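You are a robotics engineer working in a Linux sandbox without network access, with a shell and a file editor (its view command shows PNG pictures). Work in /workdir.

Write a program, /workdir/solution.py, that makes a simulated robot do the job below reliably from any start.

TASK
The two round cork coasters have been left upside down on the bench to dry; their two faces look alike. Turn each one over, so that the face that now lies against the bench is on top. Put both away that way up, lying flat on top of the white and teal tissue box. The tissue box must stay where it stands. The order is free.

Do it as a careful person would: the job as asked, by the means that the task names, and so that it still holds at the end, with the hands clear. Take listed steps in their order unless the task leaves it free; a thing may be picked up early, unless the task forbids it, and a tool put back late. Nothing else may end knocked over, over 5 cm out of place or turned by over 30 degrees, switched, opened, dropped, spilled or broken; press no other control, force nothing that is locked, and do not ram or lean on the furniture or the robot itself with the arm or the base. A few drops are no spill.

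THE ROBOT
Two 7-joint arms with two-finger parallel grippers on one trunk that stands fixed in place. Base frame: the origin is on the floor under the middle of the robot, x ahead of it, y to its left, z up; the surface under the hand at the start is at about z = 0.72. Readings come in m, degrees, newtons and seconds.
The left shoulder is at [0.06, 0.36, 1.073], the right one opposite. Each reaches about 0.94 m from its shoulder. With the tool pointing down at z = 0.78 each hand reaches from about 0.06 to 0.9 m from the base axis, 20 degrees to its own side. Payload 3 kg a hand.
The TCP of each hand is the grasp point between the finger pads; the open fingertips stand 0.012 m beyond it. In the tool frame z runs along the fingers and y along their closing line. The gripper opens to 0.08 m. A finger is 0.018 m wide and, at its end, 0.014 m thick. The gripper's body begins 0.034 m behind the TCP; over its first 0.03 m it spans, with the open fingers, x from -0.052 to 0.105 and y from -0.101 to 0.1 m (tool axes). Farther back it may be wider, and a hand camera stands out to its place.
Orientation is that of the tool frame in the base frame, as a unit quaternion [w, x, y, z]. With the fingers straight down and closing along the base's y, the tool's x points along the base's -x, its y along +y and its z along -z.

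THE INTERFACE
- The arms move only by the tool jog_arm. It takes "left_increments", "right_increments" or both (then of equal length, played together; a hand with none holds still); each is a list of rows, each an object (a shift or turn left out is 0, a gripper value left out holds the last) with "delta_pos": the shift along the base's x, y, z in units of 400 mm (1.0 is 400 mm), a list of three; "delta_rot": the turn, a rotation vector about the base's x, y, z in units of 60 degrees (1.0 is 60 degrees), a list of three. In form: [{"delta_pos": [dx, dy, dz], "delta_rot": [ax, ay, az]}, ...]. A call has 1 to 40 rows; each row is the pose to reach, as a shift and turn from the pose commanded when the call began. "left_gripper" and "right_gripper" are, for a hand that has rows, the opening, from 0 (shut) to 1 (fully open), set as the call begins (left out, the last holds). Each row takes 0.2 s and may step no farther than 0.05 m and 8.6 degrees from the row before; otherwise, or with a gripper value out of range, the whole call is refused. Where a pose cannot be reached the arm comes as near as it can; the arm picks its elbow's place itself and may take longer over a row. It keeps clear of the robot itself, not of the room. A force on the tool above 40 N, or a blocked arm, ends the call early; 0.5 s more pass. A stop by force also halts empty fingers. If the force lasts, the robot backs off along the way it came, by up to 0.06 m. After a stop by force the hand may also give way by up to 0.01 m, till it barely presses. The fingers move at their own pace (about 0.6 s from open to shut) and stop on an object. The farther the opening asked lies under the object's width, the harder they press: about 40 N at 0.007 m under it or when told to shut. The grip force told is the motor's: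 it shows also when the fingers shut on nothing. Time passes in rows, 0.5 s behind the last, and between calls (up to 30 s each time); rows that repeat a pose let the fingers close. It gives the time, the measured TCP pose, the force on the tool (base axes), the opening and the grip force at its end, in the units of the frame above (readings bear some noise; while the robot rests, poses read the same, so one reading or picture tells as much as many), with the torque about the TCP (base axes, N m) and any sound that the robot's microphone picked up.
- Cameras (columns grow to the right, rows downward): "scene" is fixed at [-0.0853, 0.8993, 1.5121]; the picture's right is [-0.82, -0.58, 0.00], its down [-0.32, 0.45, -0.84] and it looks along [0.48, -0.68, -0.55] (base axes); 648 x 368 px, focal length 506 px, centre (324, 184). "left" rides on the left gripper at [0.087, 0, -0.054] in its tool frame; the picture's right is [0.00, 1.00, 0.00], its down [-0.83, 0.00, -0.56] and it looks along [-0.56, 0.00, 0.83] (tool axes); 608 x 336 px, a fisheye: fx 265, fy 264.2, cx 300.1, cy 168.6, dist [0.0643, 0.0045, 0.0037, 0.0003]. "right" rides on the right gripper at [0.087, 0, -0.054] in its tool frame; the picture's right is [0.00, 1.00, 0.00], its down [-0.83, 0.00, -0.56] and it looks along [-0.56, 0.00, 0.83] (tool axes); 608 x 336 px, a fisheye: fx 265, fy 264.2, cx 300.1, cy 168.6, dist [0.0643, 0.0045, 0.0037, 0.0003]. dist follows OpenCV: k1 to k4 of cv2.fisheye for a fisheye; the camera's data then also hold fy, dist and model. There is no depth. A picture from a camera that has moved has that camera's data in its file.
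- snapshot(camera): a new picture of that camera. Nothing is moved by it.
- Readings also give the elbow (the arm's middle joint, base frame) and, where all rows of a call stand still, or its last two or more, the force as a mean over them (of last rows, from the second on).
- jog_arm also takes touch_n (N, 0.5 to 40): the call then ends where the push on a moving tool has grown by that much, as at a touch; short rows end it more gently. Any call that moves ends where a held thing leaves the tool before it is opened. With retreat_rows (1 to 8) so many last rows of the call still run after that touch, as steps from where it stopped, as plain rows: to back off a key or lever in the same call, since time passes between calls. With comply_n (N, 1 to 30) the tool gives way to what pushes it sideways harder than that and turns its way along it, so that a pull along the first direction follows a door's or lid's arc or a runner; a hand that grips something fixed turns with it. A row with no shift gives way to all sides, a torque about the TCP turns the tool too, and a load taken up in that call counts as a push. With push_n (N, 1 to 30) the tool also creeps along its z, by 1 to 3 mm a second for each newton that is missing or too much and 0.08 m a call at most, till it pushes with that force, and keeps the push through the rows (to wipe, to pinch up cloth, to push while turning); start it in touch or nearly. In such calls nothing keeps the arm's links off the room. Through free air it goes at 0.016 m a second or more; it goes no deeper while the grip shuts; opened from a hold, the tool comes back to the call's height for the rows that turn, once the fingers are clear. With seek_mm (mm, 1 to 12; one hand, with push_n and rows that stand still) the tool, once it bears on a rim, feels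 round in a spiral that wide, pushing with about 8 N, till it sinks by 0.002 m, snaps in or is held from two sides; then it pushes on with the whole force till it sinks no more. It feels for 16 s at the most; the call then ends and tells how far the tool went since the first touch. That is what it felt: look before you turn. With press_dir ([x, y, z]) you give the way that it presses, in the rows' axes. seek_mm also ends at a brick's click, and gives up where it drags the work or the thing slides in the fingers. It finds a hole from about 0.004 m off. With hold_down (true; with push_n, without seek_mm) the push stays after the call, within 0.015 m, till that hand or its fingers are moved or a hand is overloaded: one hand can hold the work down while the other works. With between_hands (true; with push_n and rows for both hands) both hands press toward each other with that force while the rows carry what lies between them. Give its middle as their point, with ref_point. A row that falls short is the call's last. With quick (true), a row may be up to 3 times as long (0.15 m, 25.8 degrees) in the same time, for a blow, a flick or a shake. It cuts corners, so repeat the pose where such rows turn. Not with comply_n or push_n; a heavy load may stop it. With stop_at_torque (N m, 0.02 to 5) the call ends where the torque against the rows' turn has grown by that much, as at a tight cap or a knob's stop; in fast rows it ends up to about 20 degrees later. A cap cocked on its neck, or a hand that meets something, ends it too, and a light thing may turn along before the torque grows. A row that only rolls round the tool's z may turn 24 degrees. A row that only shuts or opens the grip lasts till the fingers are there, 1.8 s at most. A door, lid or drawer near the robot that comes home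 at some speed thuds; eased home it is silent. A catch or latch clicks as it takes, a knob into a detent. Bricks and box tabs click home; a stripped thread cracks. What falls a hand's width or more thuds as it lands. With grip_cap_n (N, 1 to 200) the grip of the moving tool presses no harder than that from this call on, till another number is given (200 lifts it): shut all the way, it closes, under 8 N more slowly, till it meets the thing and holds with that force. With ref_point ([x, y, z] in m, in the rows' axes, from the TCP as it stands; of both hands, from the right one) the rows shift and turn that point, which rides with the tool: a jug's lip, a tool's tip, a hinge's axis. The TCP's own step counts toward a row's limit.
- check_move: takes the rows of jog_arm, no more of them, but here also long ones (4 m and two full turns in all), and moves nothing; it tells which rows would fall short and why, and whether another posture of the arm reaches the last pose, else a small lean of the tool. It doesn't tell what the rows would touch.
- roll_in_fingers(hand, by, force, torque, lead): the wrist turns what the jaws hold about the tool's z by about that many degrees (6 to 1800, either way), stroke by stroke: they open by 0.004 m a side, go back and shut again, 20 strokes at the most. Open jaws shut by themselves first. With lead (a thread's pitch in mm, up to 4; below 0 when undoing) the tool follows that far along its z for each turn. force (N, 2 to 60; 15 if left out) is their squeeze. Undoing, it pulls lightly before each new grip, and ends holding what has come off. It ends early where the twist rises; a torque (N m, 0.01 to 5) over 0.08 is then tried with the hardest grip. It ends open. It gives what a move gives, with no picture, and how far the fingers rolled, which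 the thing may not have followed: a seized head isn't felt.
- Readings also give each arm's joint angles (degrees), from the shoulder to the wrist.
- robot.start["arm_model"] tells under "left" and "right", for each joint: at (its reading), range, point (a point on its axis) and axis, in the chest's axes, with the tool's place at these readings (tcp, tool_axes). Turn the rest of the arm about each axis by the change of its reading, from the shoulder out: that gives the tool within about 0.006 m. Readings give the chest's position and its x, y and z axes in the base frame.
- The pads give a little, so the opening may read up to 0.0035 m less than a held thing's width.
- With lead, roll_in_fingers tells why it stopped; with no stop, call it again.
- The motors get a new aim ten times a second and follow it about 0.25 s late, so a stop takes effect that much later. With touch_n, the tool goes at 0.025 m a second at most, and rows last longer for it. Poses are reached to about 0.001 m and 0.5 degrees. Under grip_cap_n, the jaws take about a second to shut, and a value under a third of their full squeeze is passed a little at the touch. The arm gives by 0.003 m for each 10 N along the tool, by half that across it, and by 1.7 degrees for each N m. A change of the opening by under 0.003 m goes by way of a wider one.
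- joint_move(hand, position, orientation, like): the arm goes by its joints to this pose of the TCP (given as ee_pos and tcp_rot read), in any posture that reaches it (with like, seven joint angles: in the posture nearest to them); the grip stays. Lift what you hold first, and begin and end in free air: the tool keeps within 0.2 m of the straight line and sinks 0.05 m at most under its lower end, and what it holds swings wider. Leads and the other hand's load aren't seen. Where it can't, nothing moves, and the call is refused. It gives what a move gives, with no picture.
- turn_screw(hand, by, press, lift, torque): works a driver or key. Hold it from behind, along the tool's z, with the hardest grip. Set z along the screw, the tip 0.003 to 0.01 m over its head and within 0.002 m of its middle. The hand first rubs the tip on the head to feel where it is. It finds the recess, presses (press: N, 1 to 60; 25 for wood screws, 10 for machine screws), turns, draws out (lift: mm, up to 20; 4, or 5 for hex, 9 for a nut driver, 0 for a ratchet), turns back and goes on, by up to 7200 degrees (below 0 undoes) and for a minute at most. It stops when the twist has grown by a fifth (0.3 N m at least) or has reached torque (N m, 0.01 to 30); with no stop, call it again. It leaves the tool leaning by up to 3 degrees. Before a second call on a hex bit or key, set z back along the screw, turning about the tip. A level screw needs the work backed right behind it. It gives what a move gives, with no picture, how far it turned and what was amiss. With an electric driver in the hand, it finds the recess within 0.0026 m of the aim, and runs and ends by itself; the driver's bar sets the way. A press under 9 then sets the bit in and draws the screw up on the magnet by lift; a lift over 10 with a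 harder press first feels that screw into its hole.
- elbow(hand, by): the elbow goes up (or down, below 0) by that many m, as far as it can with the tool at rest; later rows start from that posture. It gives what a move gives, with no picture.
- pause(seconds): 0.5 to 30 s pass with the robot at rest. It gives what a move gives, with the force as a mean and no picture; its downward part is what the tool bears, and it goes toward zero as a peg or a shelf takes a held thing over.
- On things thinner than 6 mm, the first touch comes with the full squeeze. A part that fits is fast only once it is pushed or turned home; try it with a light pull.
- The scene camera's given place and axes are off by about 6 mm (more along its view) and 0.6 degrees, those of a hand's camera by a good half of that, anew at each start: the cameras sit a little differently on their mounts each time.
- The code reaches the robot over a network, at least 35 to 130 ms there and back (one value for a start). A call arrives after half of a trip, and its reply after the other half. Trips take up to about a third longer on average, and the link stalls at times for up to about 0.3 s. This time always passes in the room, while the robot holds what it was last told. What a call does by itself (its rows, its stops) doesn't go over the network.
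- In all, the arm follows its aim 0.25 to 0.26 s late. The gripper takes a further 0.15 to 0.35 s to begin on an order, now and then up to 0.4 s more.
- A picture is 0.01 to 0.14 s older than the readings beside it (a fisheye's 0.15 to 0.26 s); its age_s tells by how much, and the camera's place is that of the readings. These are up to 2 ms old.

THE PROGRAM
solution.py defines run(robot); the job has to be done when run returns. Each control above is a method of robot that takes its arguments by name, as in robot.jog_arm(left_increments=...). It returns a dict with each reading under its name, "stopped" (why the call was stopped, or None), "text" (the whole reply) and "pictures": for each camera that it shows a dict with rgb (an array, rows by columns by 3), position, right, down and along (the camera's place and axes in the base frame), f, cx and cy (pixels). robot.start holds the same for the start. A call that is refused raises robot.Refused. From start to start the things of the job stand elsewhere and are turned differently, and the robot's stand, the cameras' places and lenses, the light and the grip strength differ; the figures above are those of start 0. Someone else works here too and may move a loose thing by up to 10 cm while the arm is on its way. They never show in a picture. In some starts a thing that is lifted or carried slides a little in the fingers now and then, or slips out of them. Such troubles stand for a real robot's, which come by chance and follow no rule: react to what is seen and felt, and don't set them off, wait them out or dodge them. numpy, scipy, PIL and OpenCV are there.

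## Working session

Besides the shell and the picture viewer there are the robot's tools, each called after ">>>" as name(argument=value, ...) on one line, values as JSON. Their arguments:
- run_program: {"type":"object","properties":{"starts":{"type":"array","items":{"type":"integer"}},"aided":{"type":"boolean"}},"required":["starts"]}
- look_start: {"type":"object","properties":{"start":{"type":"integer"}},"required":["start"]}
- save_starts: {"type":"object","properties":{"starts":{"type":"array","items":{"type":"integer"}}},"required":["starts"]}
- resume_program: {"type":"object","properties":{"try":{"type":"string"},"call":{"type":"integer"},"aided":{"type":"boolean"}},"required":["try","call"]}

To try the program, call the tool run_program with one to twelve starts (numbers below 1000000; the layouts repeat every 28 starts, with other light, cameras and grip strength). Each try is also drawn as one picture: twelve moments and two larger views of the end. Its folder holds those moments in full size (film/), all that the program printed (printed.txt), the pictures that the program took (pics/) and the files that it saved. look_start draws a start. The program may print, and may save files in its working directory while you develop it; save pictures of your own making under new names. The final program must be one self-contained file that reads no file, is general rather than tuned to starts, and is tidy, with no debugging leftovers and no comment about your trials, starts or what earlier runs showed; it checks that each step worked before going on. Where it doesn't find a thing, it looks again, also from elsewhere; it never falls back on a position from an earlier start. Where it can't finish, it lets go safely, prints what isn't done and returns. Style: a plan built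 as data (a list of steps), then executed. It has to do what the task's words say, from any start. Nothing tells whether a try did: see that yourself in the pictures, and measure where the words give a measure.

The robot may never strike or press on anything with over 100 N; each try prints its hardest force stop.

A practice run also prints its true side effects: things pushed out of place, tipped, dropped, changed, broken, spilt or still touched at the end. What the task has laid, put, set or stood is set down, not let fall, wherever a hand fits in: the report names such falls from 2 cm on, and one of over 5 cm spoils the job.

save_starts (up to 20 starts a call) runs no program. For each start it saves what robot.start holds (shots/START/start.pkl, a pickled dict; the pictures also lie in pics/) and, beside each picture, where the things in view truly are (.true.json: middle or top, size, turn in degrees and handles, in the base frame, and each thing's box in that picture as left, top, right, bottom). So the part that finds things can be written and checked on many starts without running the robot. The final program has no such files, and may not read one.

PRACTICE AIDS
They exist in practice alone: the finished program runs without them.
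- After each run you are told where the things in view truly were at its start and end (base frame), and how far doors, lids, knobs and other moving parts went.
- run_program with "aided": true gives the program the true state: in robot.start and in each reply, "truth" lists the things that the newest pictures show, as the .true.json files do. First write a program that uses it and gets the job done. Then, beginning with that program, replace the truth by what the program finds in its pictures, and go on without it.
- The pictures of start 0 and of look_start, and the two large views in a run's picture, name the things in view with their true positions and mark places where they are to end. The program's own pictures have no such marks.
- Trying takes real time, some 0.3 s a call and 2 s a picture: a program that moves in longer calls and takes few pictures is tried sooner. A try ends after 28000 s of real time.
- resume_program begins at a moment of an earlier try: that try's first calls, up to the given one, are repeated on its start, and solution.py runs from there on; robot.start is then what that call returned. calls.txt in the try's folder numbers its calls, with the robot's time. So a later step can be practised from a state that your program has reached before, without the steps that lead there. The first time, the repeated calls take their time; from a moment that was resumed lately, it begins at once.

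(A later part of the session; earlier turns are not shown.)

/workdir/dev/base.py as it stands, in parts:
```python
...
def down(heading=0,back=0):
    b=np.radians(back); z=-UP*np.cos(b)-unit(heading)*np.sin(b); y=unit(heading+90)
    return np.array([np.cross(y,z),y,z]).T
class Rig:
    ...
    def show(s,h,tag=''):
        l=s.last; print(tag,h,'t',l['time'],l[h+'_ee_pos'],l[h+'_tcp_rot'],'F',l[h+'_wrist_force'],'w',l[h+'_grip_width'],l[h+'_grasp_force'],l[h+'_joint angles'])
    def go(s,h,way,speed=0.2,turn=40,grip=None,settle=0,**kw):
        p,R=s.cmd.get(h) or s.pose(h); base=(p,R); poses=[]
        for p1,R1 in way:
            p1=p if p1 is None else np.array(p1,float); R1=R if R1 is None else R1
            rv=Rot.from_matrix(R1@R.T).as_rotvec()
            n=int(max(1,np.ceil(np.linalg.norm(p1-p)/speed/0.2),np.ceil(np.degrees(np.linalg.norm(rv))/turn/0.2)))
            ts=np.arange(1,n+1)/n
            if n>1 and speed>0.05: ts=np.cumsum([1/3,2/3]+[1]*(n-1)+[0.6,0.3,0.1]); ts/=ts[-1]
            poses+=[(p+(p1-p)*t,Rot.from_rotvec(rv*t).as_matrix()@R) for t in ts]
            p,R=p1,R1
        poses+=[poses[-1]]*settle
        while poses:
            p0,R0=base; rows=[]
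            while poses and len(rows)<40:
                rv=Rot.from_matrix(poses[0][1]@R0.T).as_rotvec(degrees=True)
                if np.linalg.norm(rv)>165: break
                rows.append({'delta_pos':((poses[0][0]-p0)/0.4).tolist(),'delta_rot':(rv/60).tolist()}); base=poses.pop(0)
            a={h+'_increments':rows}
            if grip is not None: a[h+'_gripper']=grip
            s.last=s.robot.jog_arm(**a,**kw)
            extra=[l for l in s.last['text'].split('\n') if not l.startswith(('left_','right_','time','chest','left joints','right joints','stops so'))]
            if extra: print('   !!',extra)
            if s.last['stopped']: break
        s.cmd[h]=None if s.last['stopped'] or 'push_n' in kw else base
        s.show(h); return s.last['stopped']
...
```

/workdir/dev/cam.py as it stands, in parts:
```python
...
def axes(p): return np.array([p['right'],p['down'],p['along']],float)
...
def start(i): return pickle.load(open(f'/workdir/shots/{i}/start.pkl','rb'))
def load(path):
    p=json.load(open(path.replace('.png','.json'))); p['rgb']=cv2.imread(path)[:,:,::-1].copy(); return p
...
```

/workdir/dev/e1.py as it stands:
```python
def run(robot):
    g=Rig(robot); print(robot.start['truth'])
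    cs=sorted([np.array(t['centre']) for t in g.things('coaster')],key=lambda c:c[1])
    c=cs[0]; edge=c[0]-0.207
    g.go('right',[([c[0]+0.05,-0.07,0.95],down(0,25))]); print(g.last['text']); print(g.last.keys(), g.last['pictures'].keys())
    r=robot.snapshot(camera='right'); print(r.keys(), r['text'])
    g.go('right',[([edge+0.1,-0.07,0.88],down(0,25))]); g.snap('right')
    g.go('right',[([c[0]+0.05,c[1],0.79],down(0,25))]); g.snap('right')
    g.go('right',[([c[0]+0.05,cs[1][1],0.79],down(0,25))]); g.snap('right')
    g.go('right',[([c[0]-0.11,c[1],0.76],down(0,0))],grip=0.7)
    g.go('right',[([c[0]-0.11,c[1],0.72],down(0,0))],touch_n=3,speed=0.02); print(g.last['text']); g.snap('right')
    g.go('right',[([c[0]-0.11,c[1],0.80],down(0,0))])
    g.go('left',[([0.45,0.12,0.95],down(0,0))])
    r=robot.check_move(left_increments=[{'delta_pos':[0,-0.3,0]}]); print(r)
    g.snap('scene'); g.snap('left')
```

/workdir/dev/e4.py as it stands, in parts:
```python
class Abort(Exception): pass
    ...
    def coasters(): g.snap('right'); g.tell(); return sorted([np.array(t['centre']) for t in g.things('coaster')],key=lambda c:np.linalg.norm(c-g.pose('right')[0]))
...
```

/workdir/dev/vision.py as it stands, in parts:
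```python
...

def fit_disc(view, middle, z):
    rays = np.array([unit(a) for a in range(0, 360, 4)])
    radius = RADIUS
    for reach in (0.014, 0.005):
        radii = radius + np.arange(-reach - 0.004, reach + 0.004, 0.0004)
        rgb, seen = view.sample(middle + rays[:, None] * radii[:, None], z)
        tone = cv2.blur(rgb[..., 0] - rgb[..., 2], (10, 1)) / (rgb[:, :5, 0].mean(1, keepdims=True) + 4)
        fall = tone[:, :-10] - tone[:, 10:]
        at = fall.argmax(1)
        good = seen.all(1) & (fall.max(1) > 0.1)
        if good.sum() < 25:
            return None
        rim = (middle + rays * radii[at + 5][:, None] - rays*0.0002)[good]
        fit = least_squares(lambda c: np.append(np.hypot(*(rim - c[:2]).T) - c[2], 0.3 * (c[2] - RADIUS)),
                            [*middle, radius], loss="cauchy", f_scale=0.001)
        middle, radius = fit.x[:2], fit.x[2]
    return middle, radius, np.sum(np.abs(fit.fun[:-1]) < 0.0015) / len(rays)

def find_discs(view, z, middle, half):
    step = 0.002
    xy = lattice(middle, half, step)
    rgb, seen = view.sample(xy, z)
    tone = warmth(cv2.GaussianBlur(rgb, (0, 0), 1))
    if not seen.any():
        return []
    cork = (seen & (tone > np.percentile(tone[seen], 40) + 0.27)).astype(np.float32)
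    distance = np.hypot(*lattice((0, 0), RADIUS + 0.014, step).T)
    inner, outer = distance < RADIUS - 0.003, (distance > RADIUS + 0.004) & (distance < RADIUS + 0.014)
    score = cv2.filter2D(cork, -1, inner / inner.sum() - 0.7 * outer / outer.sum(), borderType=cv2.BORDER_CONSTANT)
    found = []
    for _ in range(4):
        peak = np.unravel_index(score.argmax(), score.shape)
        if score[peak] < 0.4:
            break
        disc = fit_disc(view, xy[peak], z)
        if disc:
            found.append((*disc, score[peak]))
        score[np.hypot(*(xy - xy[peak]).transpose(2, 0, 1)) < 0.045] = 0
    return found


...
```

```bash
cd /workdir; cat dev/e5.py dev/t2.py dev/mk.sh dev/last.sh; cat runs/007_start0/printed.txt | cut -c1-260 | tail -70; ls runs/007_start0/pics | tr '\n' ' '; cat shots/0/pics/*scene.true.json | head -c 3000; ls shots/0 shots/0/pics
```

```text
def lookpose(pt,h,yaw,back):
    R=down(yaw,back); return np.array([pt[0],pt[1],pt[2]+h])-R@np.array([0.087,0,-0.054]),R
def run(robot):
    g=Rig(robot); data={}
    def keep(n,c): data[n]=(g.snap(c),g.last['truth'])
    box=g.things('tissue box')[0]; bc=box['centre']
    g.go('left',[lookpose([0.53,0.32,0.792],0.33,0,26)],settle=2); keep('L0','left')
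    g.go('right',[lookpose([0.53,-0.15,0.72],0.36,0,30)],settle=2); keep('R0','right')
    g.go('right',[lookpose([0.58,-0.15,0.72],0.33,0,10)],settle=2); keep('R1','right')
    c=min([t['centre'] for t in robot.start['truth'] if t['name']=='coaster'],key=lambda c:c[1])
    g.go('right',[lookpose([c[0]-0.03,c[1],0.726],0.2,0,15)],settle=2); keep('R2','right')
    g.go('right',[lookpose([c[0],c[1]-0.03,0.726],0.2,90,15)],settle=2); keep('R3','right')
    g.go('right',[([0.5,-0.35,0.98],down(0,0))])
    g.go('left',[lookpose([bc[0],bc[1],0.792],0.3,0,24)],settle=2); keep('L1','left')
    g.go('left',[lookpose([bc[0],bc[1],0.792],0.3,-90,24)],settle=2); keep('L2','left')
    if abs(bc[1]-0.287)<1e-4:
        g.go('left',[([0.5,0.25,1.0],down(0,0))])
        g.go('right',[([0.5,-0.12,0.9],down(0,0))],grip=0)
        g.go('left',[([0.5,0.14,0.875],down(-90,-56))],settle=2); keep('H0','left')
        g.go('right',[([0.5,-0.12,0.9],down(90,0))],settle=2); keep('H1','left')
        g.go('right',[([0.5,-0.12,0.9],down(-80,0)),([0.5,-0.12,0.9],down(-90,0))],settle=2); keep('H2','left')
        g.go('right',[([0.5,-0.05,0.88],down(-90,0))],settle=2); keep('H3','left')
        g.go('right',[([0.5,-0.05,0.88],down(0,0))],settle=2); keep('H4','left')
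    pickle.dump(data,open('data.pkl','wb'))
from vision import *; import cam, json, time, pickle
from base import side
np.set_printoptions(precision=1,suppress=True,linewidth=200)
def box(n,p,b):
        v=View(p); t0=time.time()
        m=find_teal(v,0.792,(0.55,0.25),(0.3,0.4)); c,yaw,scale,sc,q,teal=fit_box(v,0.792,m)
        print(n,f'score {sc:.2f} q {q:.2f} yaw {(yaw-b["yaw"]+90)%180-90:.1f} scale {scale:.3f}',(np.array(c)-b['centre'][:2])@frame(b['yaw']).T*1000,np.array(teal),round(time.time()-t0,2))
for s in (0,8,10,23):
    d=pickle.load(open(f'../runs/008_start{s}/data.pkl','rb'))
    for k in ('L0','L1','L2'):
        p,T=d[k]; box((s,k),p,[t for t in T if t['name']=='tissue box'][0])
    print('edge',[np.round(x,4).tolist() for x in find_edge(View(d['R0'][0]),0.72,np.array([0.45,-0.12]),(0.17,0.15))])
print('near edge',[np.round(x,4).tolist() for x in find_edge(View(cam.load('../runs/007_start0/pics/011_right.png')),0.72,np.array([0.38,-0.13]),(0.02,0.14))])
for i in range(0,28,2):
    box(i,cam.start(i)['pictures']['left'],[t for t in json.load(open(f'../shots/{i}/pics/000_left.true.json'))['things'] if t['name']=='tissue box'][0])
ims=[]
for n,tcp,q in (('025',[0.373, -0.13, 0.7537],[0.405, 0.58, 0.58, 0.404]),('028',[0.4765, -0.0988, 0.8494],[0.405, 0.58, 0.58, 0.404]),('035',[0.4785, -0.0993, 0.8491],[-0.404, 0.58, -0.579, 0.406]),('040',[0.5337, 0.158, 0.8657],[-0.572, 0.818, 0.05, -0.036]),('042',[0.5331, 0.1583, 0.8255],[-0.572, 0.818, 0.05, -0.036])):
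    r=held_middle(View(cam.load(f'../runs/007_start0/pics/{n}_left.png')),np.array(tcp),Rotation.from_quat(q,scalar_first=True).as_matrix())
    print(n,r[0]*1000,round(r[1],4),round(r[2],2),r[3][::12]*1000,r[4][::12]*1000); ims.append(np.clip(r[5]*200,0,255))
cv2.imwrite('../view/a.png',cv2.resize(np.hstack(ims),None,fx=2,fy=2))
#!/bin/bash
cat /workdir/dev/base.py /workdir/dev/$1 > /workdir/solution.py
#!/bin/bash
cd /workdir/runs/; cut -c1-${1:-200} $(ls -d * | tail -1)/printed.txt | sed "s/('tissue box[^)]*),//"
      truth [('coaster', [0.587, -0.009, 0.723], -90.0, 180), ('tissue box', [0.518, 0.287, 0.756], -83.0, 0), ('coaster', [0.582, -0.13, 0.723], -90.0, 180)]
 right t 3.1 [0.6478, -0.1298, 0.7696] [0.0, 0.0, 1.0, 0.0] F [0.4, 0.8, -0.7] w 0.0481 0.0 [16.9, 41.0, 4.5, 107.0, -5.5, 32.2, 25.0]
      truth [('coaster', [0.587, -0.009, 0.723], -90.0, 180), ('tissue box', [0.518, 0.287, 0.756], -83.0, 0), ('coaster', [0.582, -0.13, 0.723], -90.0, 180)]
 right t 5.3 [0.6465, -0.1302, 0.7339] [0.0, 0.0, 1.0, 0.0] F [0.4, 0.2, 0.6] w 0.0481 0.1 [17.3, 45.5, 4.0, 105.4, -5.8, 29.2, 25.2]
 right t 11.5 [0.4454, -0.1298, 0.7348] [0.0, 0.0, 1.0, 0.0] F [0.6, 0.4, -0.1] w 0.0481 0.0 [27.5, 28.8, 2.0, 142.9, -6.8, 8.3, 35.9]
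      truth [('coaster', [0.587, -0.009, 0.723], -90.0, 180), ('tissue box', [0.518, 0.287, 0.756], -83.0, 0), ('coaster', [0.393, -0.13, 0.723], -89.0, 180)]
 right t 12.9 [0.4522, -0.128, 0.7595] [0.0, 0.0, 1.0, 0.0] F [0.6, 0.3, -0.6] w 0.0481 0.0 [26.4, 24.9, 3.0, 143.2, -6.2, 12.0, 35.2]
 right t 15.4 [0.4485, -0.1291, 0.82] [-0.215, -0.001, 0.977, 0.001] F [-0.3, 0.3, -0.4] w 0.0481 0.1 [13.0, 21.5, 13.9, 130.2, 7.7, 51.3, 20.8]
      truth [('coaster', [0.587, -0.009, 0.723], -90.0, 180), ('tissue box', [0.518, 0.287, 0.756], -83.0, 0), ('coaster', [0.393, -0.13, 0.723], -89.0, 180)]
 right t 18.2 [0.5487, -0.3509, 0.9196] [-0.381, 0.001, 0.925, 0.0] F [0.0, -0.8, -0.1] w 0.0481 0.0 [-1.8, 28.7, 3.0, 101.0, -0.4, 95.1, 1.7]
 left t 24.2 [0.3481, -0.0795, 0.8997] [0.405, 0.58, 0.58, 0.404] F [0.1, -0.5, 0.5] w 0.0801 0.0 [36.8, 21.0, 37.2, 137.0, -101.7, 75.3, 60.5]
 left t 28.5 [0.3387, -0.1296, 0.7541] [0.405, 0.58, 0.58, 0.404] F [0.1, 0.3, 0.0] w 0.0801 0.1 [47.7, 49.1, 29.2, 119.3, -110.1, 84.6, 67.6]
 left t 30.8 [0.3731, -0.13, 0.7537] [0.405, 0.58, 0.58, 0.404] F [-0.3, -0.2, 0.4] w 0.0801 0.0 [45.0, 49.6, 28.1, 117.5, -113.0, 82.3, 66.0]
      truth [('coaster', [0.587, -0.009, 0.723], -90.0, 180), ('tissue box', [0.518, 0.287, 0.756], -83.0, 0), ('coaster', [0.393, -0.13, 0.723], -89.0, 180)]
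 left t 33.5 [0.373, -0.13, 0.7537] [0.405, 0.58, 0.58, 0.404] F [0.0, -0.1, 0.1] w 0.0057 39.7 [45.1, 49.6, 28.1, 117.5, -113.0, 82.3, 66.0]
      truth [('coaster', [0.587, -0.009, 0.723], -90.0, 180), ('tissue box', [0.518, 0.287, 0.756], -83.0, 0), ('coaster', [0.404, -0.13, 0.742], -89.0, 160)]
 left t 38.1 [0.4765, -0.0988, 0.8494] [0.405, 0.58, 0.58, 0.404] F [0.1, -0.3, 0.7] w 0.0057 40.4 [33.4, 35.3, 27.3, 121.8, -116.1, 70.0, 58.2]
      truth [('coaster', [0.587, -0.009, 0.723], -90.0, 180), ('tissue box', [0.518, 0.287, 0.756], -83.0, 0), ('coaster', [0.507, -0.099, 0.838], -89.0, 160)]
 left t 42.1 [0.4775, -0.1002, 0.8491] [-0.001, 0.82, 0.001, 0.572] F [0.0, -0.8, 0.4] w 0.0057 40.0 [41.3, 33.7, 19.0, 121.0, -113.3, 66.3, -30.7]
      truth [('coaster', [0.587, -0.009, 0.723], -90.0, 180), ('tissue box', [0.518, 0.287, 0.756], -83.0, 0), ('coaster', [0.508, -0.1, 0.838], -180.0, 90)]
 left t 45.9 [0.4785, -0.0993, 0.8491] [-0.404, 0.58, -0.579, 0.406] F [-0.3, 0.7, -0.5] w 0.0057 39.8 [48.0, 32.7, 11.7, 120.9, -111.8, 63.0, -119.1]
      truth [('coaster', [0.587, -0.009, 0.723], -90.0, 180), ('tissue box', [0.518, 0.287, 0.756], -83.0, 0), ('coaster', [0.509, -0.1, 0.838], 89.0, 20)]
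place 97.0 True [0.5299 0.1897 0.792 ]
 right t 48.6 [0.5483, -0.3489, 0.9495] [0.003, 0.0, 1.0, 0.0] F [0.5, 0.6, -0.1] w 0.0481 0.1 [-2.0, 0.1, 3.3, 138.4, 0.0, 41.2, 1.4]
 left t 52.9 [0.5337, 0.158, 0.8657] [-0.572, 0.818, 0.05, -0.036] F [-0.3, -0.2, 0.1] w 0.0057 39.5 [33.7, 43.2, 6.8, 96.1, -44.3, 102.8, -115.2]
      truth [('coaster', [0.587, -0.009, 0.723], -90.0, 180), ('tissue box', [0.518, 0.287, 0.756], -83.0, 0), ('coaster', [0.53, 0.189, 0.854], -174.0, 20)]
 left t 55.3 [0.5331, 0.1583, 0.8255] [-0.572, 0.818, 0.05, -0.036] F [0.2, -0.1, -0.9] w 0.0057 39.7 [33.7, 47.9, 6.6, 94.4, -44.5, 100.6, -113.2]
      truth [('coaster', [0.587, -0.009, 0.723], -90.0, 180), ('tissue box', [0.518, 0.287, 0.756], -83.0, 0), ('coaster', [0.529, 0.189, 0.814], -174.0, 20)]
 left t 56.8 [0.5331, 0.1582, 0.8256] [-0.572, 0.818, 0.05, -0.036] F [0.5, -0.2, -1.3] w 0.0246 0.1 [33.7, 47.9, 6.6, 94.4, -44.5, 100.6, -113.2]
      truth [('coaster', [0.587, -0.009, 0.723], -90.0, 180), ('tissue box', [0.518, 0.287, 0.756], -83.0, 0), ('coaster', [0.53, 0.187, 0.808], -174.0, 16)]
 left t 58.2 [0.533, 0.1582, 0.8256] [-0.572, 0.818, 0.05, -0.036] F [0.3, 0.0, -0.7] w 0.0487 0.1 [33.7, 47.9, 6.6, 94.4, -44.5, 100.6, -113.2]
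      truth [('coaster', [0.587, -0.009, 0.723], -90.0, 180), ('tissue box', [0.518, 0.287, 0.756], -83.0, 0), ('coaster', [0.53, 0.185, 0.802], -174.0, 8)]
 left t 59.6 [0.533, 0.1582, 0.8256] [-0.572, 0.818, 0.05, -0.036] F [-0.4, -0.9, 0.4] w 0.0794 0.0 [33.7, 47.9, 6.6, 94.4, -44.5, 100.6, -113.2]
      truth [('coaster', [0.587, -0.009, 0.723], -90.0, 180), ('tissue box', [0.518, 0.287, 0.756], -83.0, 0), ('coaster', [0.53, 0.182, 0.795], -174.0, 0)]
 left t 61.6 [0.5383, 0.1175, 0.8202] [-0.572, 0.818, 0.05, -0.036] F [-0.2, 0.5, 0.6] w 0.0794 0.1 [36.4, 53.3, 7.2, 85.0, -43.3, 104.9, -114.2]
      truth [('coaster', [0.587, -0.009, 0.723], -90.0, 180), ('tissue box', [0.518, 0.287, 0.756], -83.0, 0), ('coaster', [0.53, 0.182, 0.795], -174.0, 0)]
 left t 63.6 [0.5377, 0.1196, 0.926] [-0.572, 0.818, 0.05, -0.036] F [-0.1, 0.6, -0.2] w 0.0794 0.1 [36.1, 41.3, 8.0, 89.6, -43.4, 110.6, -119.0]
      truth [('coaster', [0.587, -0.009, 0.723], -90.0, 180), ('tissue box', [0.518, 0.287, 0.756], -83.0, 0), ('coaster', [0.53, 0.182, 0.795], -174.0, 0)]
000_left.json 000_left.png 000_right.json 000_right.png 000_scene.json 000_scene.png 001_right.json 001_right.png 003_right.json 003_right.png 008_right.json 008_right.png 011_right.json 011_right.png 017_left.json 017_left.png 018_right.json 018_right.png 019_scene.json 019_scene.png 021_left.json 021_left.png 022_right.json 022_right.png 024_right.json 024_right.png 025_left.json 025_left.png 028_left.json 028_left.png 029_right.json 029_right.png 031_right.json 031_right.png 034_right.json 034_right.png 035_left.json 035_left.png 036_scene.json 036_scene.png 040_left.json 040_left.png 042_left.json 042_left.png 043_scene.json 043_scene.png 045_left.json 045_left.png 047_left.json 047_left.png 049_left.json 049_left.png 052_left.json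 052_left.png 054_left.json 054_left.png {"time_s": 0.0, "things": [{"name": "coaster", "centre": [0.587, -0.009, 0.723], "size": [0.1, 0.1, 0.006], "yaw": -90.0, "tilt": 180, "foot_top_z": [0.72, 0.726], "box": [295, 187, 332, 209]}, {"name": "tissue box", "centre": [0.518, 0.287, 0.756], "size": [0.232, 0.118, 0.072], "yaw": -83.0, "tilt": 0, "foot_top_z": [0.72, 0.792], "box": [205, 212, 308, 313]}, {"name": "coaster", "centre": [0.582, -0.13, 0.723], "size": [0.1, 0.1, 0.006], "yaw": -90.0, "tilt": 180, "foot_top_z": [0.72, 0.726], "box": [323, 169, 357, 189]}, {"name": "room key", "centre": [0.765, -0.25, 0.721], "size": [0.05, 0.023, 0.002], "yaw": -90.0, "tilt": 0, "foot_top_z": [0.72, 0.722], "box": [306, 141, 318, 149]}, {"name": "left bench drawer", "centre": [0.594, 0.198, 0.593], "handles": [[0.365, 0.198, 0.615]], "moves": "slides", "axis": [-1.0, 0.0, 0.0], "now": 0.0, "shut_open": [0.0, 0.36], "box": [252, 229, 386, 368]}, {"name": "coiled ivory cable small plug", "centre": [0.843, -0.035, 0.732], "size": [0.011, 0.006, 0.028], "yaw": -177.0, "tilt": 87, "foot_top_z": [0.728, 0.737]}, {"name": "front left coiled white cable wide plug", "centre": [0.851, 0.05, 0.735], "size": [0.015, 0.008, 0.038], "yaw": 25.0, "tilt": 91, "foot_top_z": [0.73, 0.74], "box": [224, 170, 231, 178]}, {"name": "right bench drawer", "centre": [0.594, -0.399, 0.593], "handles": [[0.365, -0.399, 0.615]], "moves": "slides", "axis": [-1.0, 0.0, 0.0], "now": 0.0, "shut_open": [0.0, 0.36], "box": [384, 172, 450, 253]}]}shots/0:
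pics
start.pkl

shots/0/pics:
000_left.json
000_left.png
000_left.true.json
000_right.json
000_right.png
000_right.true.json
000_scene.json
000_scene.png
000_scene.true.json
```

View /workdir/start0/pics/000_scene.png

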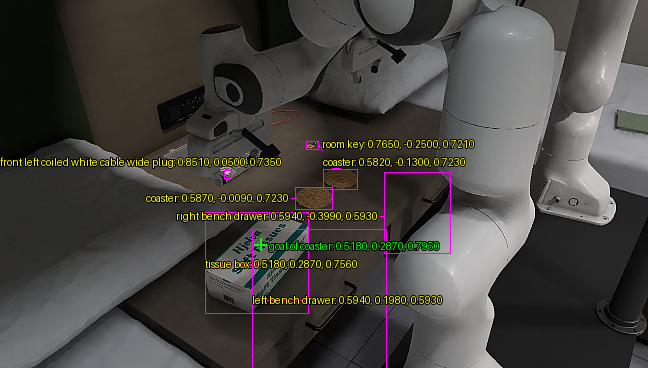

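View /workdir/runs/007_start0/film.png

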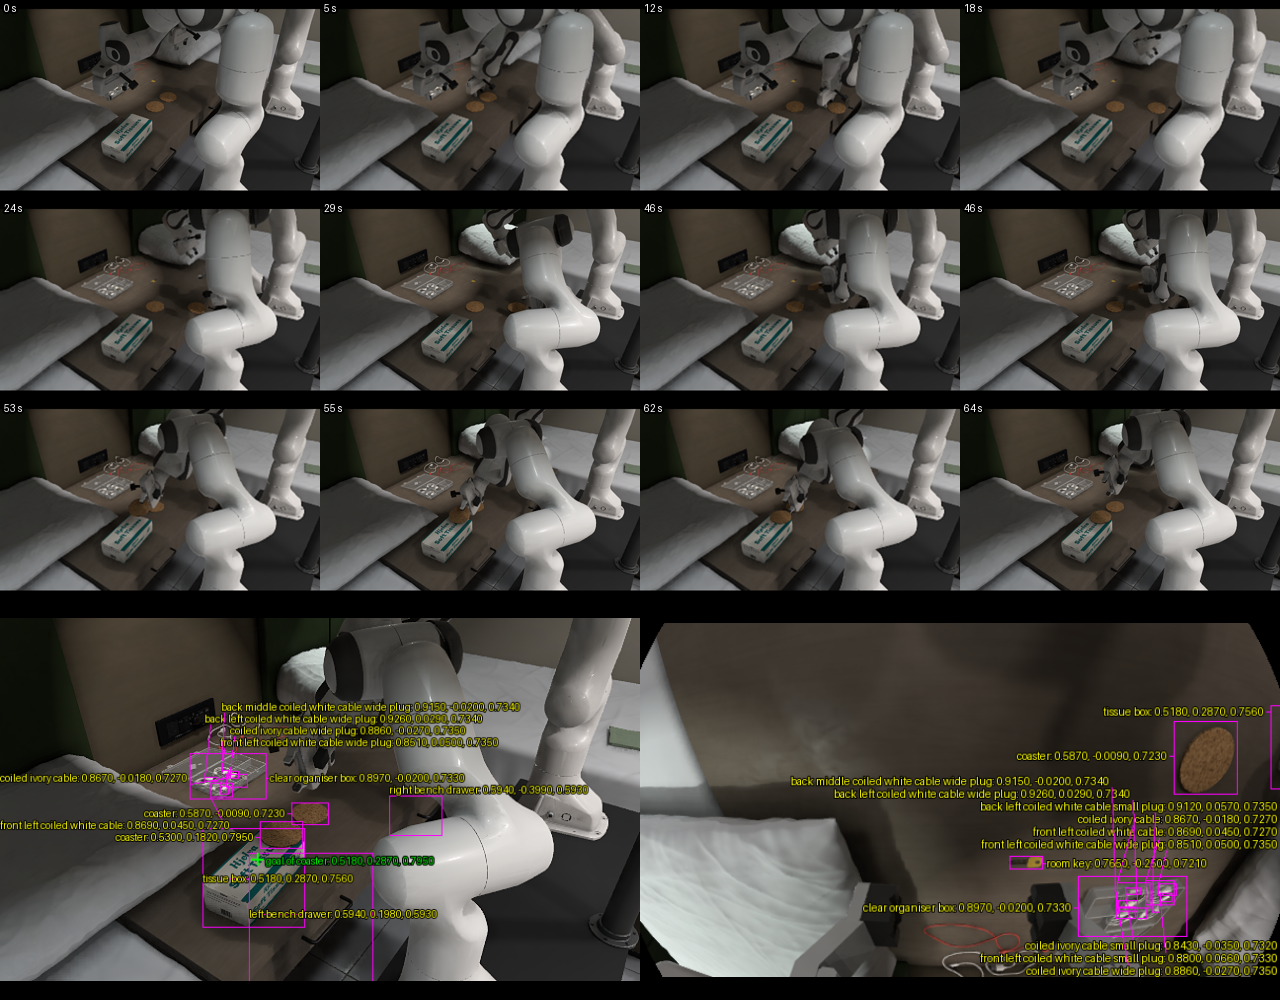

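```bash
cd /workdir; python3 - <<'E'
import json,pickle,numpy as np
for i in range(28):
    T={}
    for c in ('scene','left','right'):
        for t in json.load(open(f'shots/{i}/pics/000_{c}.true.json'))['things']:
            T[(t['name'],tuple(t['centre']))]=t
    b=[t for t in T.values() if t['name']=='tissue box'][0]
    cs=sorted(t['centre'][:2] for t in T.values() if t['name']=='coaster')
    h=[t['handles'][0] for t in T.values() if 'handles' in t]
    s=pickle.load(open(f'shots/{i}/start.pkl','rb'))
    print(i,'box',b['centre'][:2],b['yaw'],'c',cs,'handle',h[:1],'L',s['left_ee_pos'],'R',s['right_ee_pos'],s['chest position'])
s=pickle.load(open(f'shots/0/start.pkl','rb'))
print(s.keys()); print(s['arm_model']['left'])
E
```

```text
0 box [0.518, 0.287] -83.0 c [[0.582, -0.13], [0.587, -0.009]] handle [[0.365, 0.198, 0.615]] L [0.561, 0.2853, 0.9721] R [0.5722, -0.2359, 1.0079] [0.0001, -0.0001, 1.0732]
1 box [0.581, 0.408] -76.0 c [[0.632, -0.13], [0.637, -0.009]] handle [[0.415, 0.199, 0.615]] L [0.5293, 0.3017, 0.9963] R [0.6365, -0.1124, 1.001] [0.0, -0.0001, 1.0731]
2 box [0.605, 0.364] 36.0 c [[0.682, -0.13], [0.687, -0.009]] handle [[0.465, 0.198, 0.615]] L [0.5508, 0.2973, 0.9571] R [0.5177, -0.1143, 0.9494] [-0.0001, -0.0001, 1.073]
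3 box [0.579, 0.328] -83.0 c [[0.632, -0.13], [0.637, -0.009]] handle [] L [0.4381, 0.289, 1.0274] R [0.5686, -0.1253, 0.966] [0.0001, 0.0001, 1.073]
4 box [0.515, 0.356] -33.0 c [[0.582, -0.13], [0.587, -0.009]] handle [[0.365, 0.198, 0.615]] L [0.5704, 0.3206, 0.974] R [0.4982, -0.1735, 0.9265] [0.0001, -0.0, 1.073]
5 box [0.465, 0.435] -63.0 c [[0.582, -0.08], [0.587, 0.041]] handle [[0.365, 0.249, 0.615]] L [0.5659, 0.3624, 1.0074] R [0.4811, -0.0621, 0.9651] [-0.0001, -0.0001, 1.073]
6 box [0.569, 0.457] 111.0 c [[0.632, -0.08], [0.637, 0.041]] handle [[0.415, 0.249, 0.615]] L [0.4287, 0.3216, 0.9271] R [0.5428, -0.0546, 0.9703] [0.0001, -0.0, 1.0729]
7 box [0.536, 0.289] 62.0 c [[0.632, -0.13], [0.637, -0.009]] handle [[0.415, 0.198, 0.615]] L [0.4662, 0.2657, 0.9696] R [0.5636, -0.1741, 0.9494] [-0.0002, 0.0001, 1.0729]
8 box [0.573, 0.232] -127.0 c [[0.682, -0.08], [0.687, 0.041]] handle [[0.465, -0.348, 0.615]] L [0.5171, 0.2572, 0.9994] R [0.6443, -0.2321, 0.9298] [-0.0001, 0.0001, 1.073]
9 box [0.572, 0.345] -125.0 c [[0.682, -0.13], [0.687, -0.009]] handle [[0.465, 0.199, 0.615]] L [0.4714, 0.2283, 0.9802] R [0.4898, -0.1592, 1.0253] [0.0, -0.0, 1.0733]
10 box [0.61, 0.335] 144.0 c [[0.682, -0.13], [0.687, -0.009]] handle [[0.465, -0.398, 0.615]] L [0.5656, 0.3854, 1.0232] R [0.6539, -0.2193, 0.9301] [0.0, 0.0001, 1.073]
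11 box [0.518, 0.188] -97.0 c [[0.632, -0.13], [0.637, -0.009]] handle [[0.415, 0.198, 0.615]] L [0.5597, 0.2428, 0.9454] R [0.5068, -0.2468, 0.9762] [0.0002, 0.0, 1.073]
12 box [0.531, 0.266] -70.0 c [[0.632, -0.13], [0.637, -0.009]] handle [[0.415, 0.198, 0.615]] L [0.5588, 0.2522, 0.9835] R [0.579, -0.2064, 1.0153] [-0.0, -0.0001, 1.073]
13 box [0.588, 0.247] 104.0 c [[0.682, -0.08], [0.687, 0.041]] handle [] L [0.543, 0.3621, 1.009] R [0.5395, -0.1654, 0.9831] [-0.0, -0.0, 1.0732]
14 box [0.562, 0.235] 24.0 c [[0.632, -0.13], [0.637, -0.009]] handle [] L [0.6073, 0.3359, 0.951] R [0.5864, -0.1552, 1.0103] [0.0001, -0.0, 1.0728]
15 box [0.587, 0.343] -103.0 c [[0.632, -0.13], [0.637, -0.009]] handle [[0.415, 0.199, 0.615]] L [0.4922, 0.3025, 0.97] R [0.5766, -0.21, 0.964] [-0.0001, -0.0002, 1.073]
16 box [0.561, 0.393] -175.0 c [[0.632, -0.13], [0.637, -0.009]] handle [[0.415, 0.198, 0.615]] L [0.514, 0.3694, 0.9685] R [0.6273, -0.1859, 1.0187] [-0.0001, -0.0001, 1.073]
17 box [0.536, 0.266] -168.0 c [[0.632, -0.13], [0.637, -0.009]] handle [[0.415, 0.198, 0.615]] L [0.5231, 0.2066, 0.9269] R [0.5548, -0.1702, 1.0075] [-0.0, 0.0001, 1.0729]
18 box [0.591, 0.208] 24.0 c [[0.682, -0.13], [0.687, -0.009]] handle [[0.465, 0.198, 0.615]] L [0.4837, 0.1806, 0.949] R [0.5562, -0.1792, 0.9865] [0.0001, 0.0, 1.0729]
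19 box [0.549, 0.397] 129.0 c [[0.632, -0.13], [0.637, -0.009]] handle [[0.415, 0.198, 0.615]] L [0.5141, 0.3147, 0.9509] R [0.5438, -0.176, 0.979] [-0.0001, 0.0002, 1.0732]
20 box [0.632, 0.317] 124.0 c [[0.682, -0.08], [0.687, 0.041]] handle [] L [0.469, 0.2223, 1.0124] R [0.6563, -0.1352, 1.0351] [-0.0, 0.0002, 1.073]
21 box [0.607, 0.158] -166.0 c [[0.682, -0.13], [0.687, -0.009]] handle [] L [0.4954, 0.2075, 1.033] R [0.4722, -0.2101, 0.9913] [0.0, 0.0001, 1.0731]
22 box [0.544, 0.234] 174.0 c [[0.632, -0.08], [0.637, 0.041]] handle [[0.415, 0.248, 0.615]] L [0.589, 0.2626, 0.9807] R [0.6126, -0.2536, 0.9969] [-0.0001, 0.0001, 1.0729]
23 box [0.443, 0.395] 74.0 c [[0.582, -0.13], [0.587, -0.009]] handle [[0.365, 0.198, 0.615]] L [0.4804, 0.2677, 0.9265] R [0.6223, -0.22, 0.9947] [0.0, 0.0001, 1.073]
24 box [0.533, 0.336] -106.0 c [[0.632, -0.08], [0.637, 0.041]] handle [[0.415, -0.348, 0.615]] L [0.4748, 0.3403, 1.0313] R [0.6102, -0.1275, 0.934] [0.0, -0.0, 1.0733]
25 box [0.482, 0.178] -159.0 c [[0.582, -0.13], [0.587, -0.009]] handle [[0.365, 0.198, 0.615]] L [0.6102, 0.268, 0.9872] R [0.56, -0.1766, 1.0091] [0.0002, -0.0, 1.073]
26 box [0.549, 0.298] -147.0 c [[0.632, -0.13], [0.637, -0.009]] handle [[0.415, 0.198, 0.615]] L [0.5023, 0.2495, 0.9542] R [0.6512, -0.2304, 1.0212] [-0.0001, 0.0, 1.0729]
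27 box [0.583, 0.393] -89.0 c [[0.632, -0.08], [0.637, 0.041]] handle [[0.415, -0.348, 0.615]] L [0.5507, 0.2963, 1.0352] R [0.6277, -0.1232, 0.981] [-0.0001, 0.0001, 1.0729]
dict_keys(['stopped', 'text', 'time', 'left_ee_pos', 'left_tcp_rot', 'left_wrist_force', 'left_wrist_torque', 'left_grip_width', 'left_grasp_force', 'left_joint angles', 'left_elbow', 'right_ee_pos', 'right_tcp_rot', 'right_wrist_force', 'right_wrist_torque', 'right_grip_width', 'right_grasp_force', 'right_joint angles', 'right_elbow', 'chest position', 'chest axes', 'pictures', 'arm_model'])
{'at': [6.12, 0.62, 2.35, 133.65, -0.04, 45.73, 8.48], 'range': [[-164.0, 164.0], [-99.0, 99.0], [-164.0, 164.0], [6.0, 174.0], [-164.0, 164.0], [-33.0, 179.0], [-209.0, 119.0]], 'point': [[0.06, 0.36, 0.0], [0.06, 0.36, 0.0], [0.0634, 0.3596, 0.316], [0.145, 0.3475, 0.3151], [0.4739, 0.2984, 0.1061], [0.4739, 0.2984, 0.1061], [0.5609, 0.2855, -0.0009]], 'axis': [[0.0, 0.0, -1.0], [0.1066, 0.9943, 0.0], [-0.0107, 0.0012, -0.9999], [0.1472, 0.9891, -0.0004], [-0.7082, 0.1057, 0.698], [0.1477, 0.989, 0.0001], [0.0, -0.0001, 1.0]], 'slides': [False, False, False, False, False, False, False], 'tcp': [0.5609, 0.2855, -0.1009], 'tool_axes': [[-1.0, 0.0003, 0.0], [0.0003, 1.0, 0.0001], [0.0, 0.0001, -1.0]]}
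```

```bash
mkdir -p /workdir/dev && cd /workdir/dev && cat > main.py <<'E'
"""Turn two cork coasters over and lay them side by side on the tissue box.

A coaster is too wide for the jaws and too thin to be picked off the bench. So it is slid out
over the bench's front edge, pinched from the side, rolled over by the wrist, laid on the
box's edge and slid home. Each round looks at the scene, builds a list of the steps that are
still needed and runs it; a step that fails its check starts the next round.

Lengths are in m and angles in degrees. A heading is an angle about the base's z axis.
"""
from dataclasses import dataclass
from itertools import permutations, product

import cv2
import numpy as np
from scipy.optimize import least_squares
from scipy.spatial.transform import Rotation

# The things of the job.
RADIUS, THICK = 0.05, 0.006
BOX_SIZE, BOX_HEIGHT = np.array([0.232, 0.118]), 0.072
FIELD, FIELD_SHIFT = np.array([0.2285, 0.094]), 0.005   # the white field on the box's top
NOMINAL_BENCH = 0.72

# The robot.
CAMERA = np.array([0.087, 0, -0.054])                   # in the tool frame
FINGERTIP, JAW_SPAN = 0.012, 0.08
TWIST_RANGE = {"left": (-190, 100), "right": (-100, 190)}
PARKING = {"left": (0.40, 0.55), "right": (0.40, -0.55)}
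ROW_TIME = 0.2

# The way of working.
ROUNDS = 12
SLOT_OFFSET = 0.056                                     # from the box's middle, along its length
PINCH_DEPTH, LAY_DEPTH = 0.016, 0.022                   # a coaster's middle, inside a ledge
PINCH_LANES = np.arange(-0.25, -0.035, 0.005)           # the y at which the left hand can pinch
SIDE_LEAN = 70                                          # of a hand that pinches, from straight down
SKIM = 0.002                                            # between pushing fingertips and the surface
RUN_UP = 0.010                                          # between them and the rim as they come down
# Viewpoints for a search: hand, the camera's xy, its height over the bench, the tool's lean back.
BOX_VIEWS = [("left", (0.53, 0.32), 0.40, 26), ("left", (0.58, 0.15), 0.40, 12),
             ("left", (0.55, 0.50), 0.40, 20)]
EDGE_VIEWS = [("right", (0.53, -0.15), 0.36, 30), ("right", (0.56, -0.28), 0.30, 34)]
BENCH_VIEWS = [("right", (0.55, -0.10), 0.34, 15), ("right", (0.45, -0.10), 0.34, 25),
               ("right", (0.55, -0.40), 0.34, 12), ("left", (0.50, 0.12), 0.36, 22),
               ("left", (0.62, 0.20), 0.36, 5), ("left", (0.52, 0.48), 0.36, 20)]


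class Setback(Exception):
    """A step did not work out, so the scene has to be looked at anew."""


# ---------------------------------------------------------------------------------- geometry

def unit(heading):
    return np.stack([np.cos(np.radians(heading)), np.sin(np.radians(heading))], axis=-1)


def heading_of(vector):
    return np.degrees(np.arctan2(vector[1], vector[0]))


def frame(heading):
    return unit(np.array([heading, heading + 90]))


def distance(a, b):
    return np.linalg.norm(np.subtract(a, b), axis=-1)


def lattice(middle, half, step):
    halves = np.broadcast_to(half, 2)
    xs, ys = (m + np.arange(-h, h + step / 2, step) for m, h in zip(middle, halves))
    return np.dstack(np.meshgrid(xs, ys, indexing="ij"))


def make_pose(point, yaw, lean=0, toward=0, of=(0, 0, 0)):
    """The pose [x, y, z, yaw, lean_x, lean_y] that puts the tool's point `of` at `point`.

    The tool points down, is twisted by yaw, and then leans its tip toward a heading. Yaw is
    not wrapped, so a straight line between two poses also says which way the wrist winds.
    """
    pose = np.array([*point, yaw, *(lean * unit(toward))], float)
    pose[:3] -= attitude(pose).apply(of)
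    return pose


def attitude(pose):
    swing = Rotation.from_rotvec([pose[5], -pose[4], 0], degrees=True)
    return swing * Rotation.from_euler("yz", [180, pose[3]], degrees=True)


def side_pose(point, heading, camera_left=True, of=(0, 0, 0)):
    """A pose with one finger above the other, pointing along a heading and a little down."""
    return make_pose(point, heading - (90 if camera_left else 270), SIDE_LEAN, heading, of)


def shifted(pose, xy=(0, 0), z=0):
    return pose + [*xy, z, 0, 0, 0]


def lean_of(pose):
    return np.hypot(*pose[4:])


def block(*spans):
    return np.array(list(product(*(np.linspace(a, b, int((b - a) / 0.018) + 2) for a, b in spans))))


def fingers(opening):
    inner = opening * JAW_SPAN / 2
    one = np.vstack([block((-0.009, 0.009), (inner, inner + 0.014), (-0.008, FINGERTIP)),
                     block((-0.012, 0.012), (inner, inner + 0.028), (-0.034, -0.022))])
    return np.vstack([one, one * [1, -1, 1]])


HAND_BODY = np.vstack([block((-0.025, 0.025), (-0.103, 0.103), (-0.085, -0.034)),
                       block((-0.053, 0.108), (-0.022, 0.022), (-0.075, -0.040))])


def swept(points, start, end):
    """Where points of the tool get to on the straight way between two poses."""
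    poses = np.linspace(start, end, int(distance(start[:3], end[:3]) / 0.015) + 2)
    if np.allclose(start[3:], end[3:]):
        return (poses[:, None, :3] + attitude(start).apply(points)).reshape(-1, 3)
    return np.vstack([pose[:3] + attitude(pose).apply(points) for pose in poses])


@dataclass
class Ledge:
    """An edge that a coaster can overhang, and the heading at which the hand comes to it."""
    point: np.ndarray
    inward: float
    z: float
    approach: float

    def depth(self, xy):
        return (xy - self.point) @ unit(self.inward)

    def spot(self, near, depth):
        return near + (depth - self.depth(near)) * unit(self.inward)


@dataclass
class Box:
    xy: np.ndarray
    yaw: float
    top: float

    def outside(self, xy):
        """How far points lie outside the outline (negative inside)."""
        beyond = np.abs((xy - self.xy) @ frame(self.yaw).T) - BOX_SIZE / 2
        return np.linalg.norm(np.maximum(beyond, 0), axis=-1) + np.minimum(beyond.max(-1), 0)

    def clearance(self, points):
        return np.maximum(self.outside(points[:, :2]), points[:, 2] - self.top).min()

    def slots(self):
        return [self.xy + side * SLOT_OFFSET * unit(self.yaw) for side in (1, -1)]

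    def ledge(self, best_approach):
        """The side of the top that faces most nearly against a heading."""
        quarters = round((best_approach - self.yaw) / 90)
        inward = self.yaw + 90 * quarters
        point = self.xy - BOX_SIZE[quarters % 2] / 2 * unit(inward)
        return Ledge(point, inward, self.top, np.clip(inward, best_approach - 22, best_approach + 22))


@dataclass(eq=False)
class Coaster:
    xy: np.ndarray
    on_box: bool
    turned: bool = False


@dataclass
class Push:
    """One straight push at a coaster's rim, from the pose where the fingers come down."""
    hand: str
    opening: float
    start: np.ndarray
    end: np.ndarray
    goal: np.ndarray


# ------------------------------------------------------------------------------------ seeing

class View:
    """A hand camera's picture, read at points of the room."""

    def __init__(self, picture, shift):
        self.picture = picture
        self.axes = np.array([picture[k] for k in ("right", "down", "along")], float)
        self.place = np.array(picture["position"], float) + shift @ self.axes
        self.rgb = np.asarray(picture["rgb"], np.float32)

    def sample_at(self, points):
        """The colours at a grid of points, and which of the points are in the picture."""
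        pic = self.picture
        q = (points - self.place) @ self.axes.T
        off_axis = np.maximum(np.hypot(q[..., 0], q[..., 1]), 1e-9)
        angle = np.arctan2(off_axis, q[..., 2])
        spread = angle * np.polyval([*pic["dist"][::-1], 1.0], angle ** 2) / off_axis
        u = (pic["cx"] + pic["f"] * q[..., 0] * spread).astype(np.float32)
        v = (pic["cy"] + pic["fy"] * q[..., 1] * spread).astype(np.float32)
        rows, cols = self.rgb.shape[:2]
        seen = (angle < 1.08) & (u > 1) & (u < cols - 2) & (v > 1) & (v < rows - 2)
        return cv2.remap(self.rgb, u, v, cv2.INTER_LINEAR), seen

    def sample(self, xy, z):
        return self.sample_at(np.dstack([xy, np.broadcast_to(z, xy.shape[:2])]))


@dataclass
class Sighting:
    """A fitted outline: its scale against the true size, and the share of it that was seen."""
    xy: np.ndarray
    scale: float
    share: float
    yaw: float = 0.0


def warmth(rgb):
    return np.log((rgb[..., 0] + 4) / (rgb[..., 2] + 4))


def tealness(rgb):
    return np.log((np.minimum(rgb[..., 1], 1.1 * rgb[..., 2]) + 6) / (rgb[..., 0] + 6))


def rise(image, axis, gap):
    return np.roll(image, -gap, axis) - np.roll(image, gap, axis)


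def fit_disc(view, middle, z):
    """Fit a circle to the rim of a coaster whose top is near `middle` at height z."""
    rays, radius = unit(np.arange(0, 360, 4)), RADIUS
    for reach in (0.018, 0.009):
        radii = radius + np.arange(-reach, reach, 0.0004)
        side_shows = rays @ (view.place[:2] - middle) > RADIUS
        rgb, seen = view.sample(middle + rays[:, None] * radii[:, None], z - THICK * side_shows[:, None])
        tone = cv2.blur(rgb[..., 0] - rgb[..., 2], (10, 1)) / (rgb[:, :5, 0].mean(1, keepdims=True) + 4)
        fall = tone[:, :-10] - tone[:, 10:]
        good = seen.all(1) & (fall.max(1) > 0.1)
        if good.sum() < 25:
            return None
        rim = (middle + rays * (radii[fall.argmax(1) + 5, None] - 0.0002))[good]
        fit = least_squares(lambda c: np.append(distance(rim, c[:2]) - c[2], 0.3 * (c[2] - RADIUS)),
                            [*middle, radius], loss="cauchy", f_scale=0.001)
        middle, radius = fit.x[:2], fit.x[2]
    return Sighting(middle, radius / RADIUS, np.sum(np.abs(fit.fun[:-1]) < 0.0015) / len(rays))


def find_discs(view, z, middle, half):
    """All coasters in an area that have their top at height z."""
    step = 0.002
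    xy = lattice(middle, half, step)
    rgb, seen = view.sample(xy, z)
    if not seen.any():
        return []
    tone = warmth(cv2.GaussianBlur(rgb, (0, 0), 1))
    cork = (seen & (tone > np.percentile(tone[seen], 40) + 0.27)).astype(np.float32)
    radii = distance(lattice((0, 0), RADIUS + 0.014, step), 0)
    inner, outer = radii < RADIUS - 0.003, (radii > RADIUS + 0.004) & (radii < RADIUS + 0.014)
    kernel = inner / inner.sum() - 0.7 * outer / outer.sum()
    score = cv2.filter2D(cork, -1, kernel, borderType=cv2.BORDER_CONSTANT)
    found = []
    while score.max() > 0.4:
        peak = xy[np.unravel_index(score.argmax(), score.shape)]
        score[distance(xy, peak) < 0.025] = 0
        disc = fit_disc(view, peak, z)
        if disc and abs(disc.scale - 1) < 0.08 and disc.share > 0.45:
            if all(distance(disc.xy, other.xy) > 0.012 for other in found):
                found.append(disc)
    return sorted(found, key=lambda disc: -disc.share)


def grain(view, middle, z):
    """The cork's fine pattern, which tells one face of a coaster from the other."""
    rgb, _ = view.sample(lattice(middle, 0.042, 0.0005), z)
    grey = np.log(rgb.mean(2) + 3)
    return cv2.GaussianBlur(grey, (0, 0), 1.5) - cv2.GaussianBlur(grey, (0, 0), 5)


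def likeness(a, b):
    """The best correlation of two grains over all turns and small shifts."""
    centre = (len(a) / 2, len(a) / 2)
    turned = (cv2.warpAffine(a, cv2.getRotationMatrix2D(centre, angle, 1), a.shape) for angle in range(0, 360, 2))
    return max(cv2.matchTemplate(b[16:-16, 16:-16], t[26:-26, 26:-26], cv2.TM_CCOEFF_NORMED).max() for t in turned)


def find_teal(view, z, middle, half):
    """The middle of the largest crowd of teal in an area, or None."""
    xy = lattice(middle, half, 0.003)
    rgb, seen = view.sample(xy, z)
    tone = tealness(rgb)
    bright = seen & (rgb[..., 0] >= np.percentile(rgb[..., 0][seen], 90))
    teal = seen & (tone > np.median(tone[bright]) + 0.3)
    crowd = cv2.blur(teal.astype(np.float32), (50, 50))
    if crowd.max() < 0.03:
        return None
    peak = xy[np.unravel_index(crowd.argmax(), crowd.shape)]
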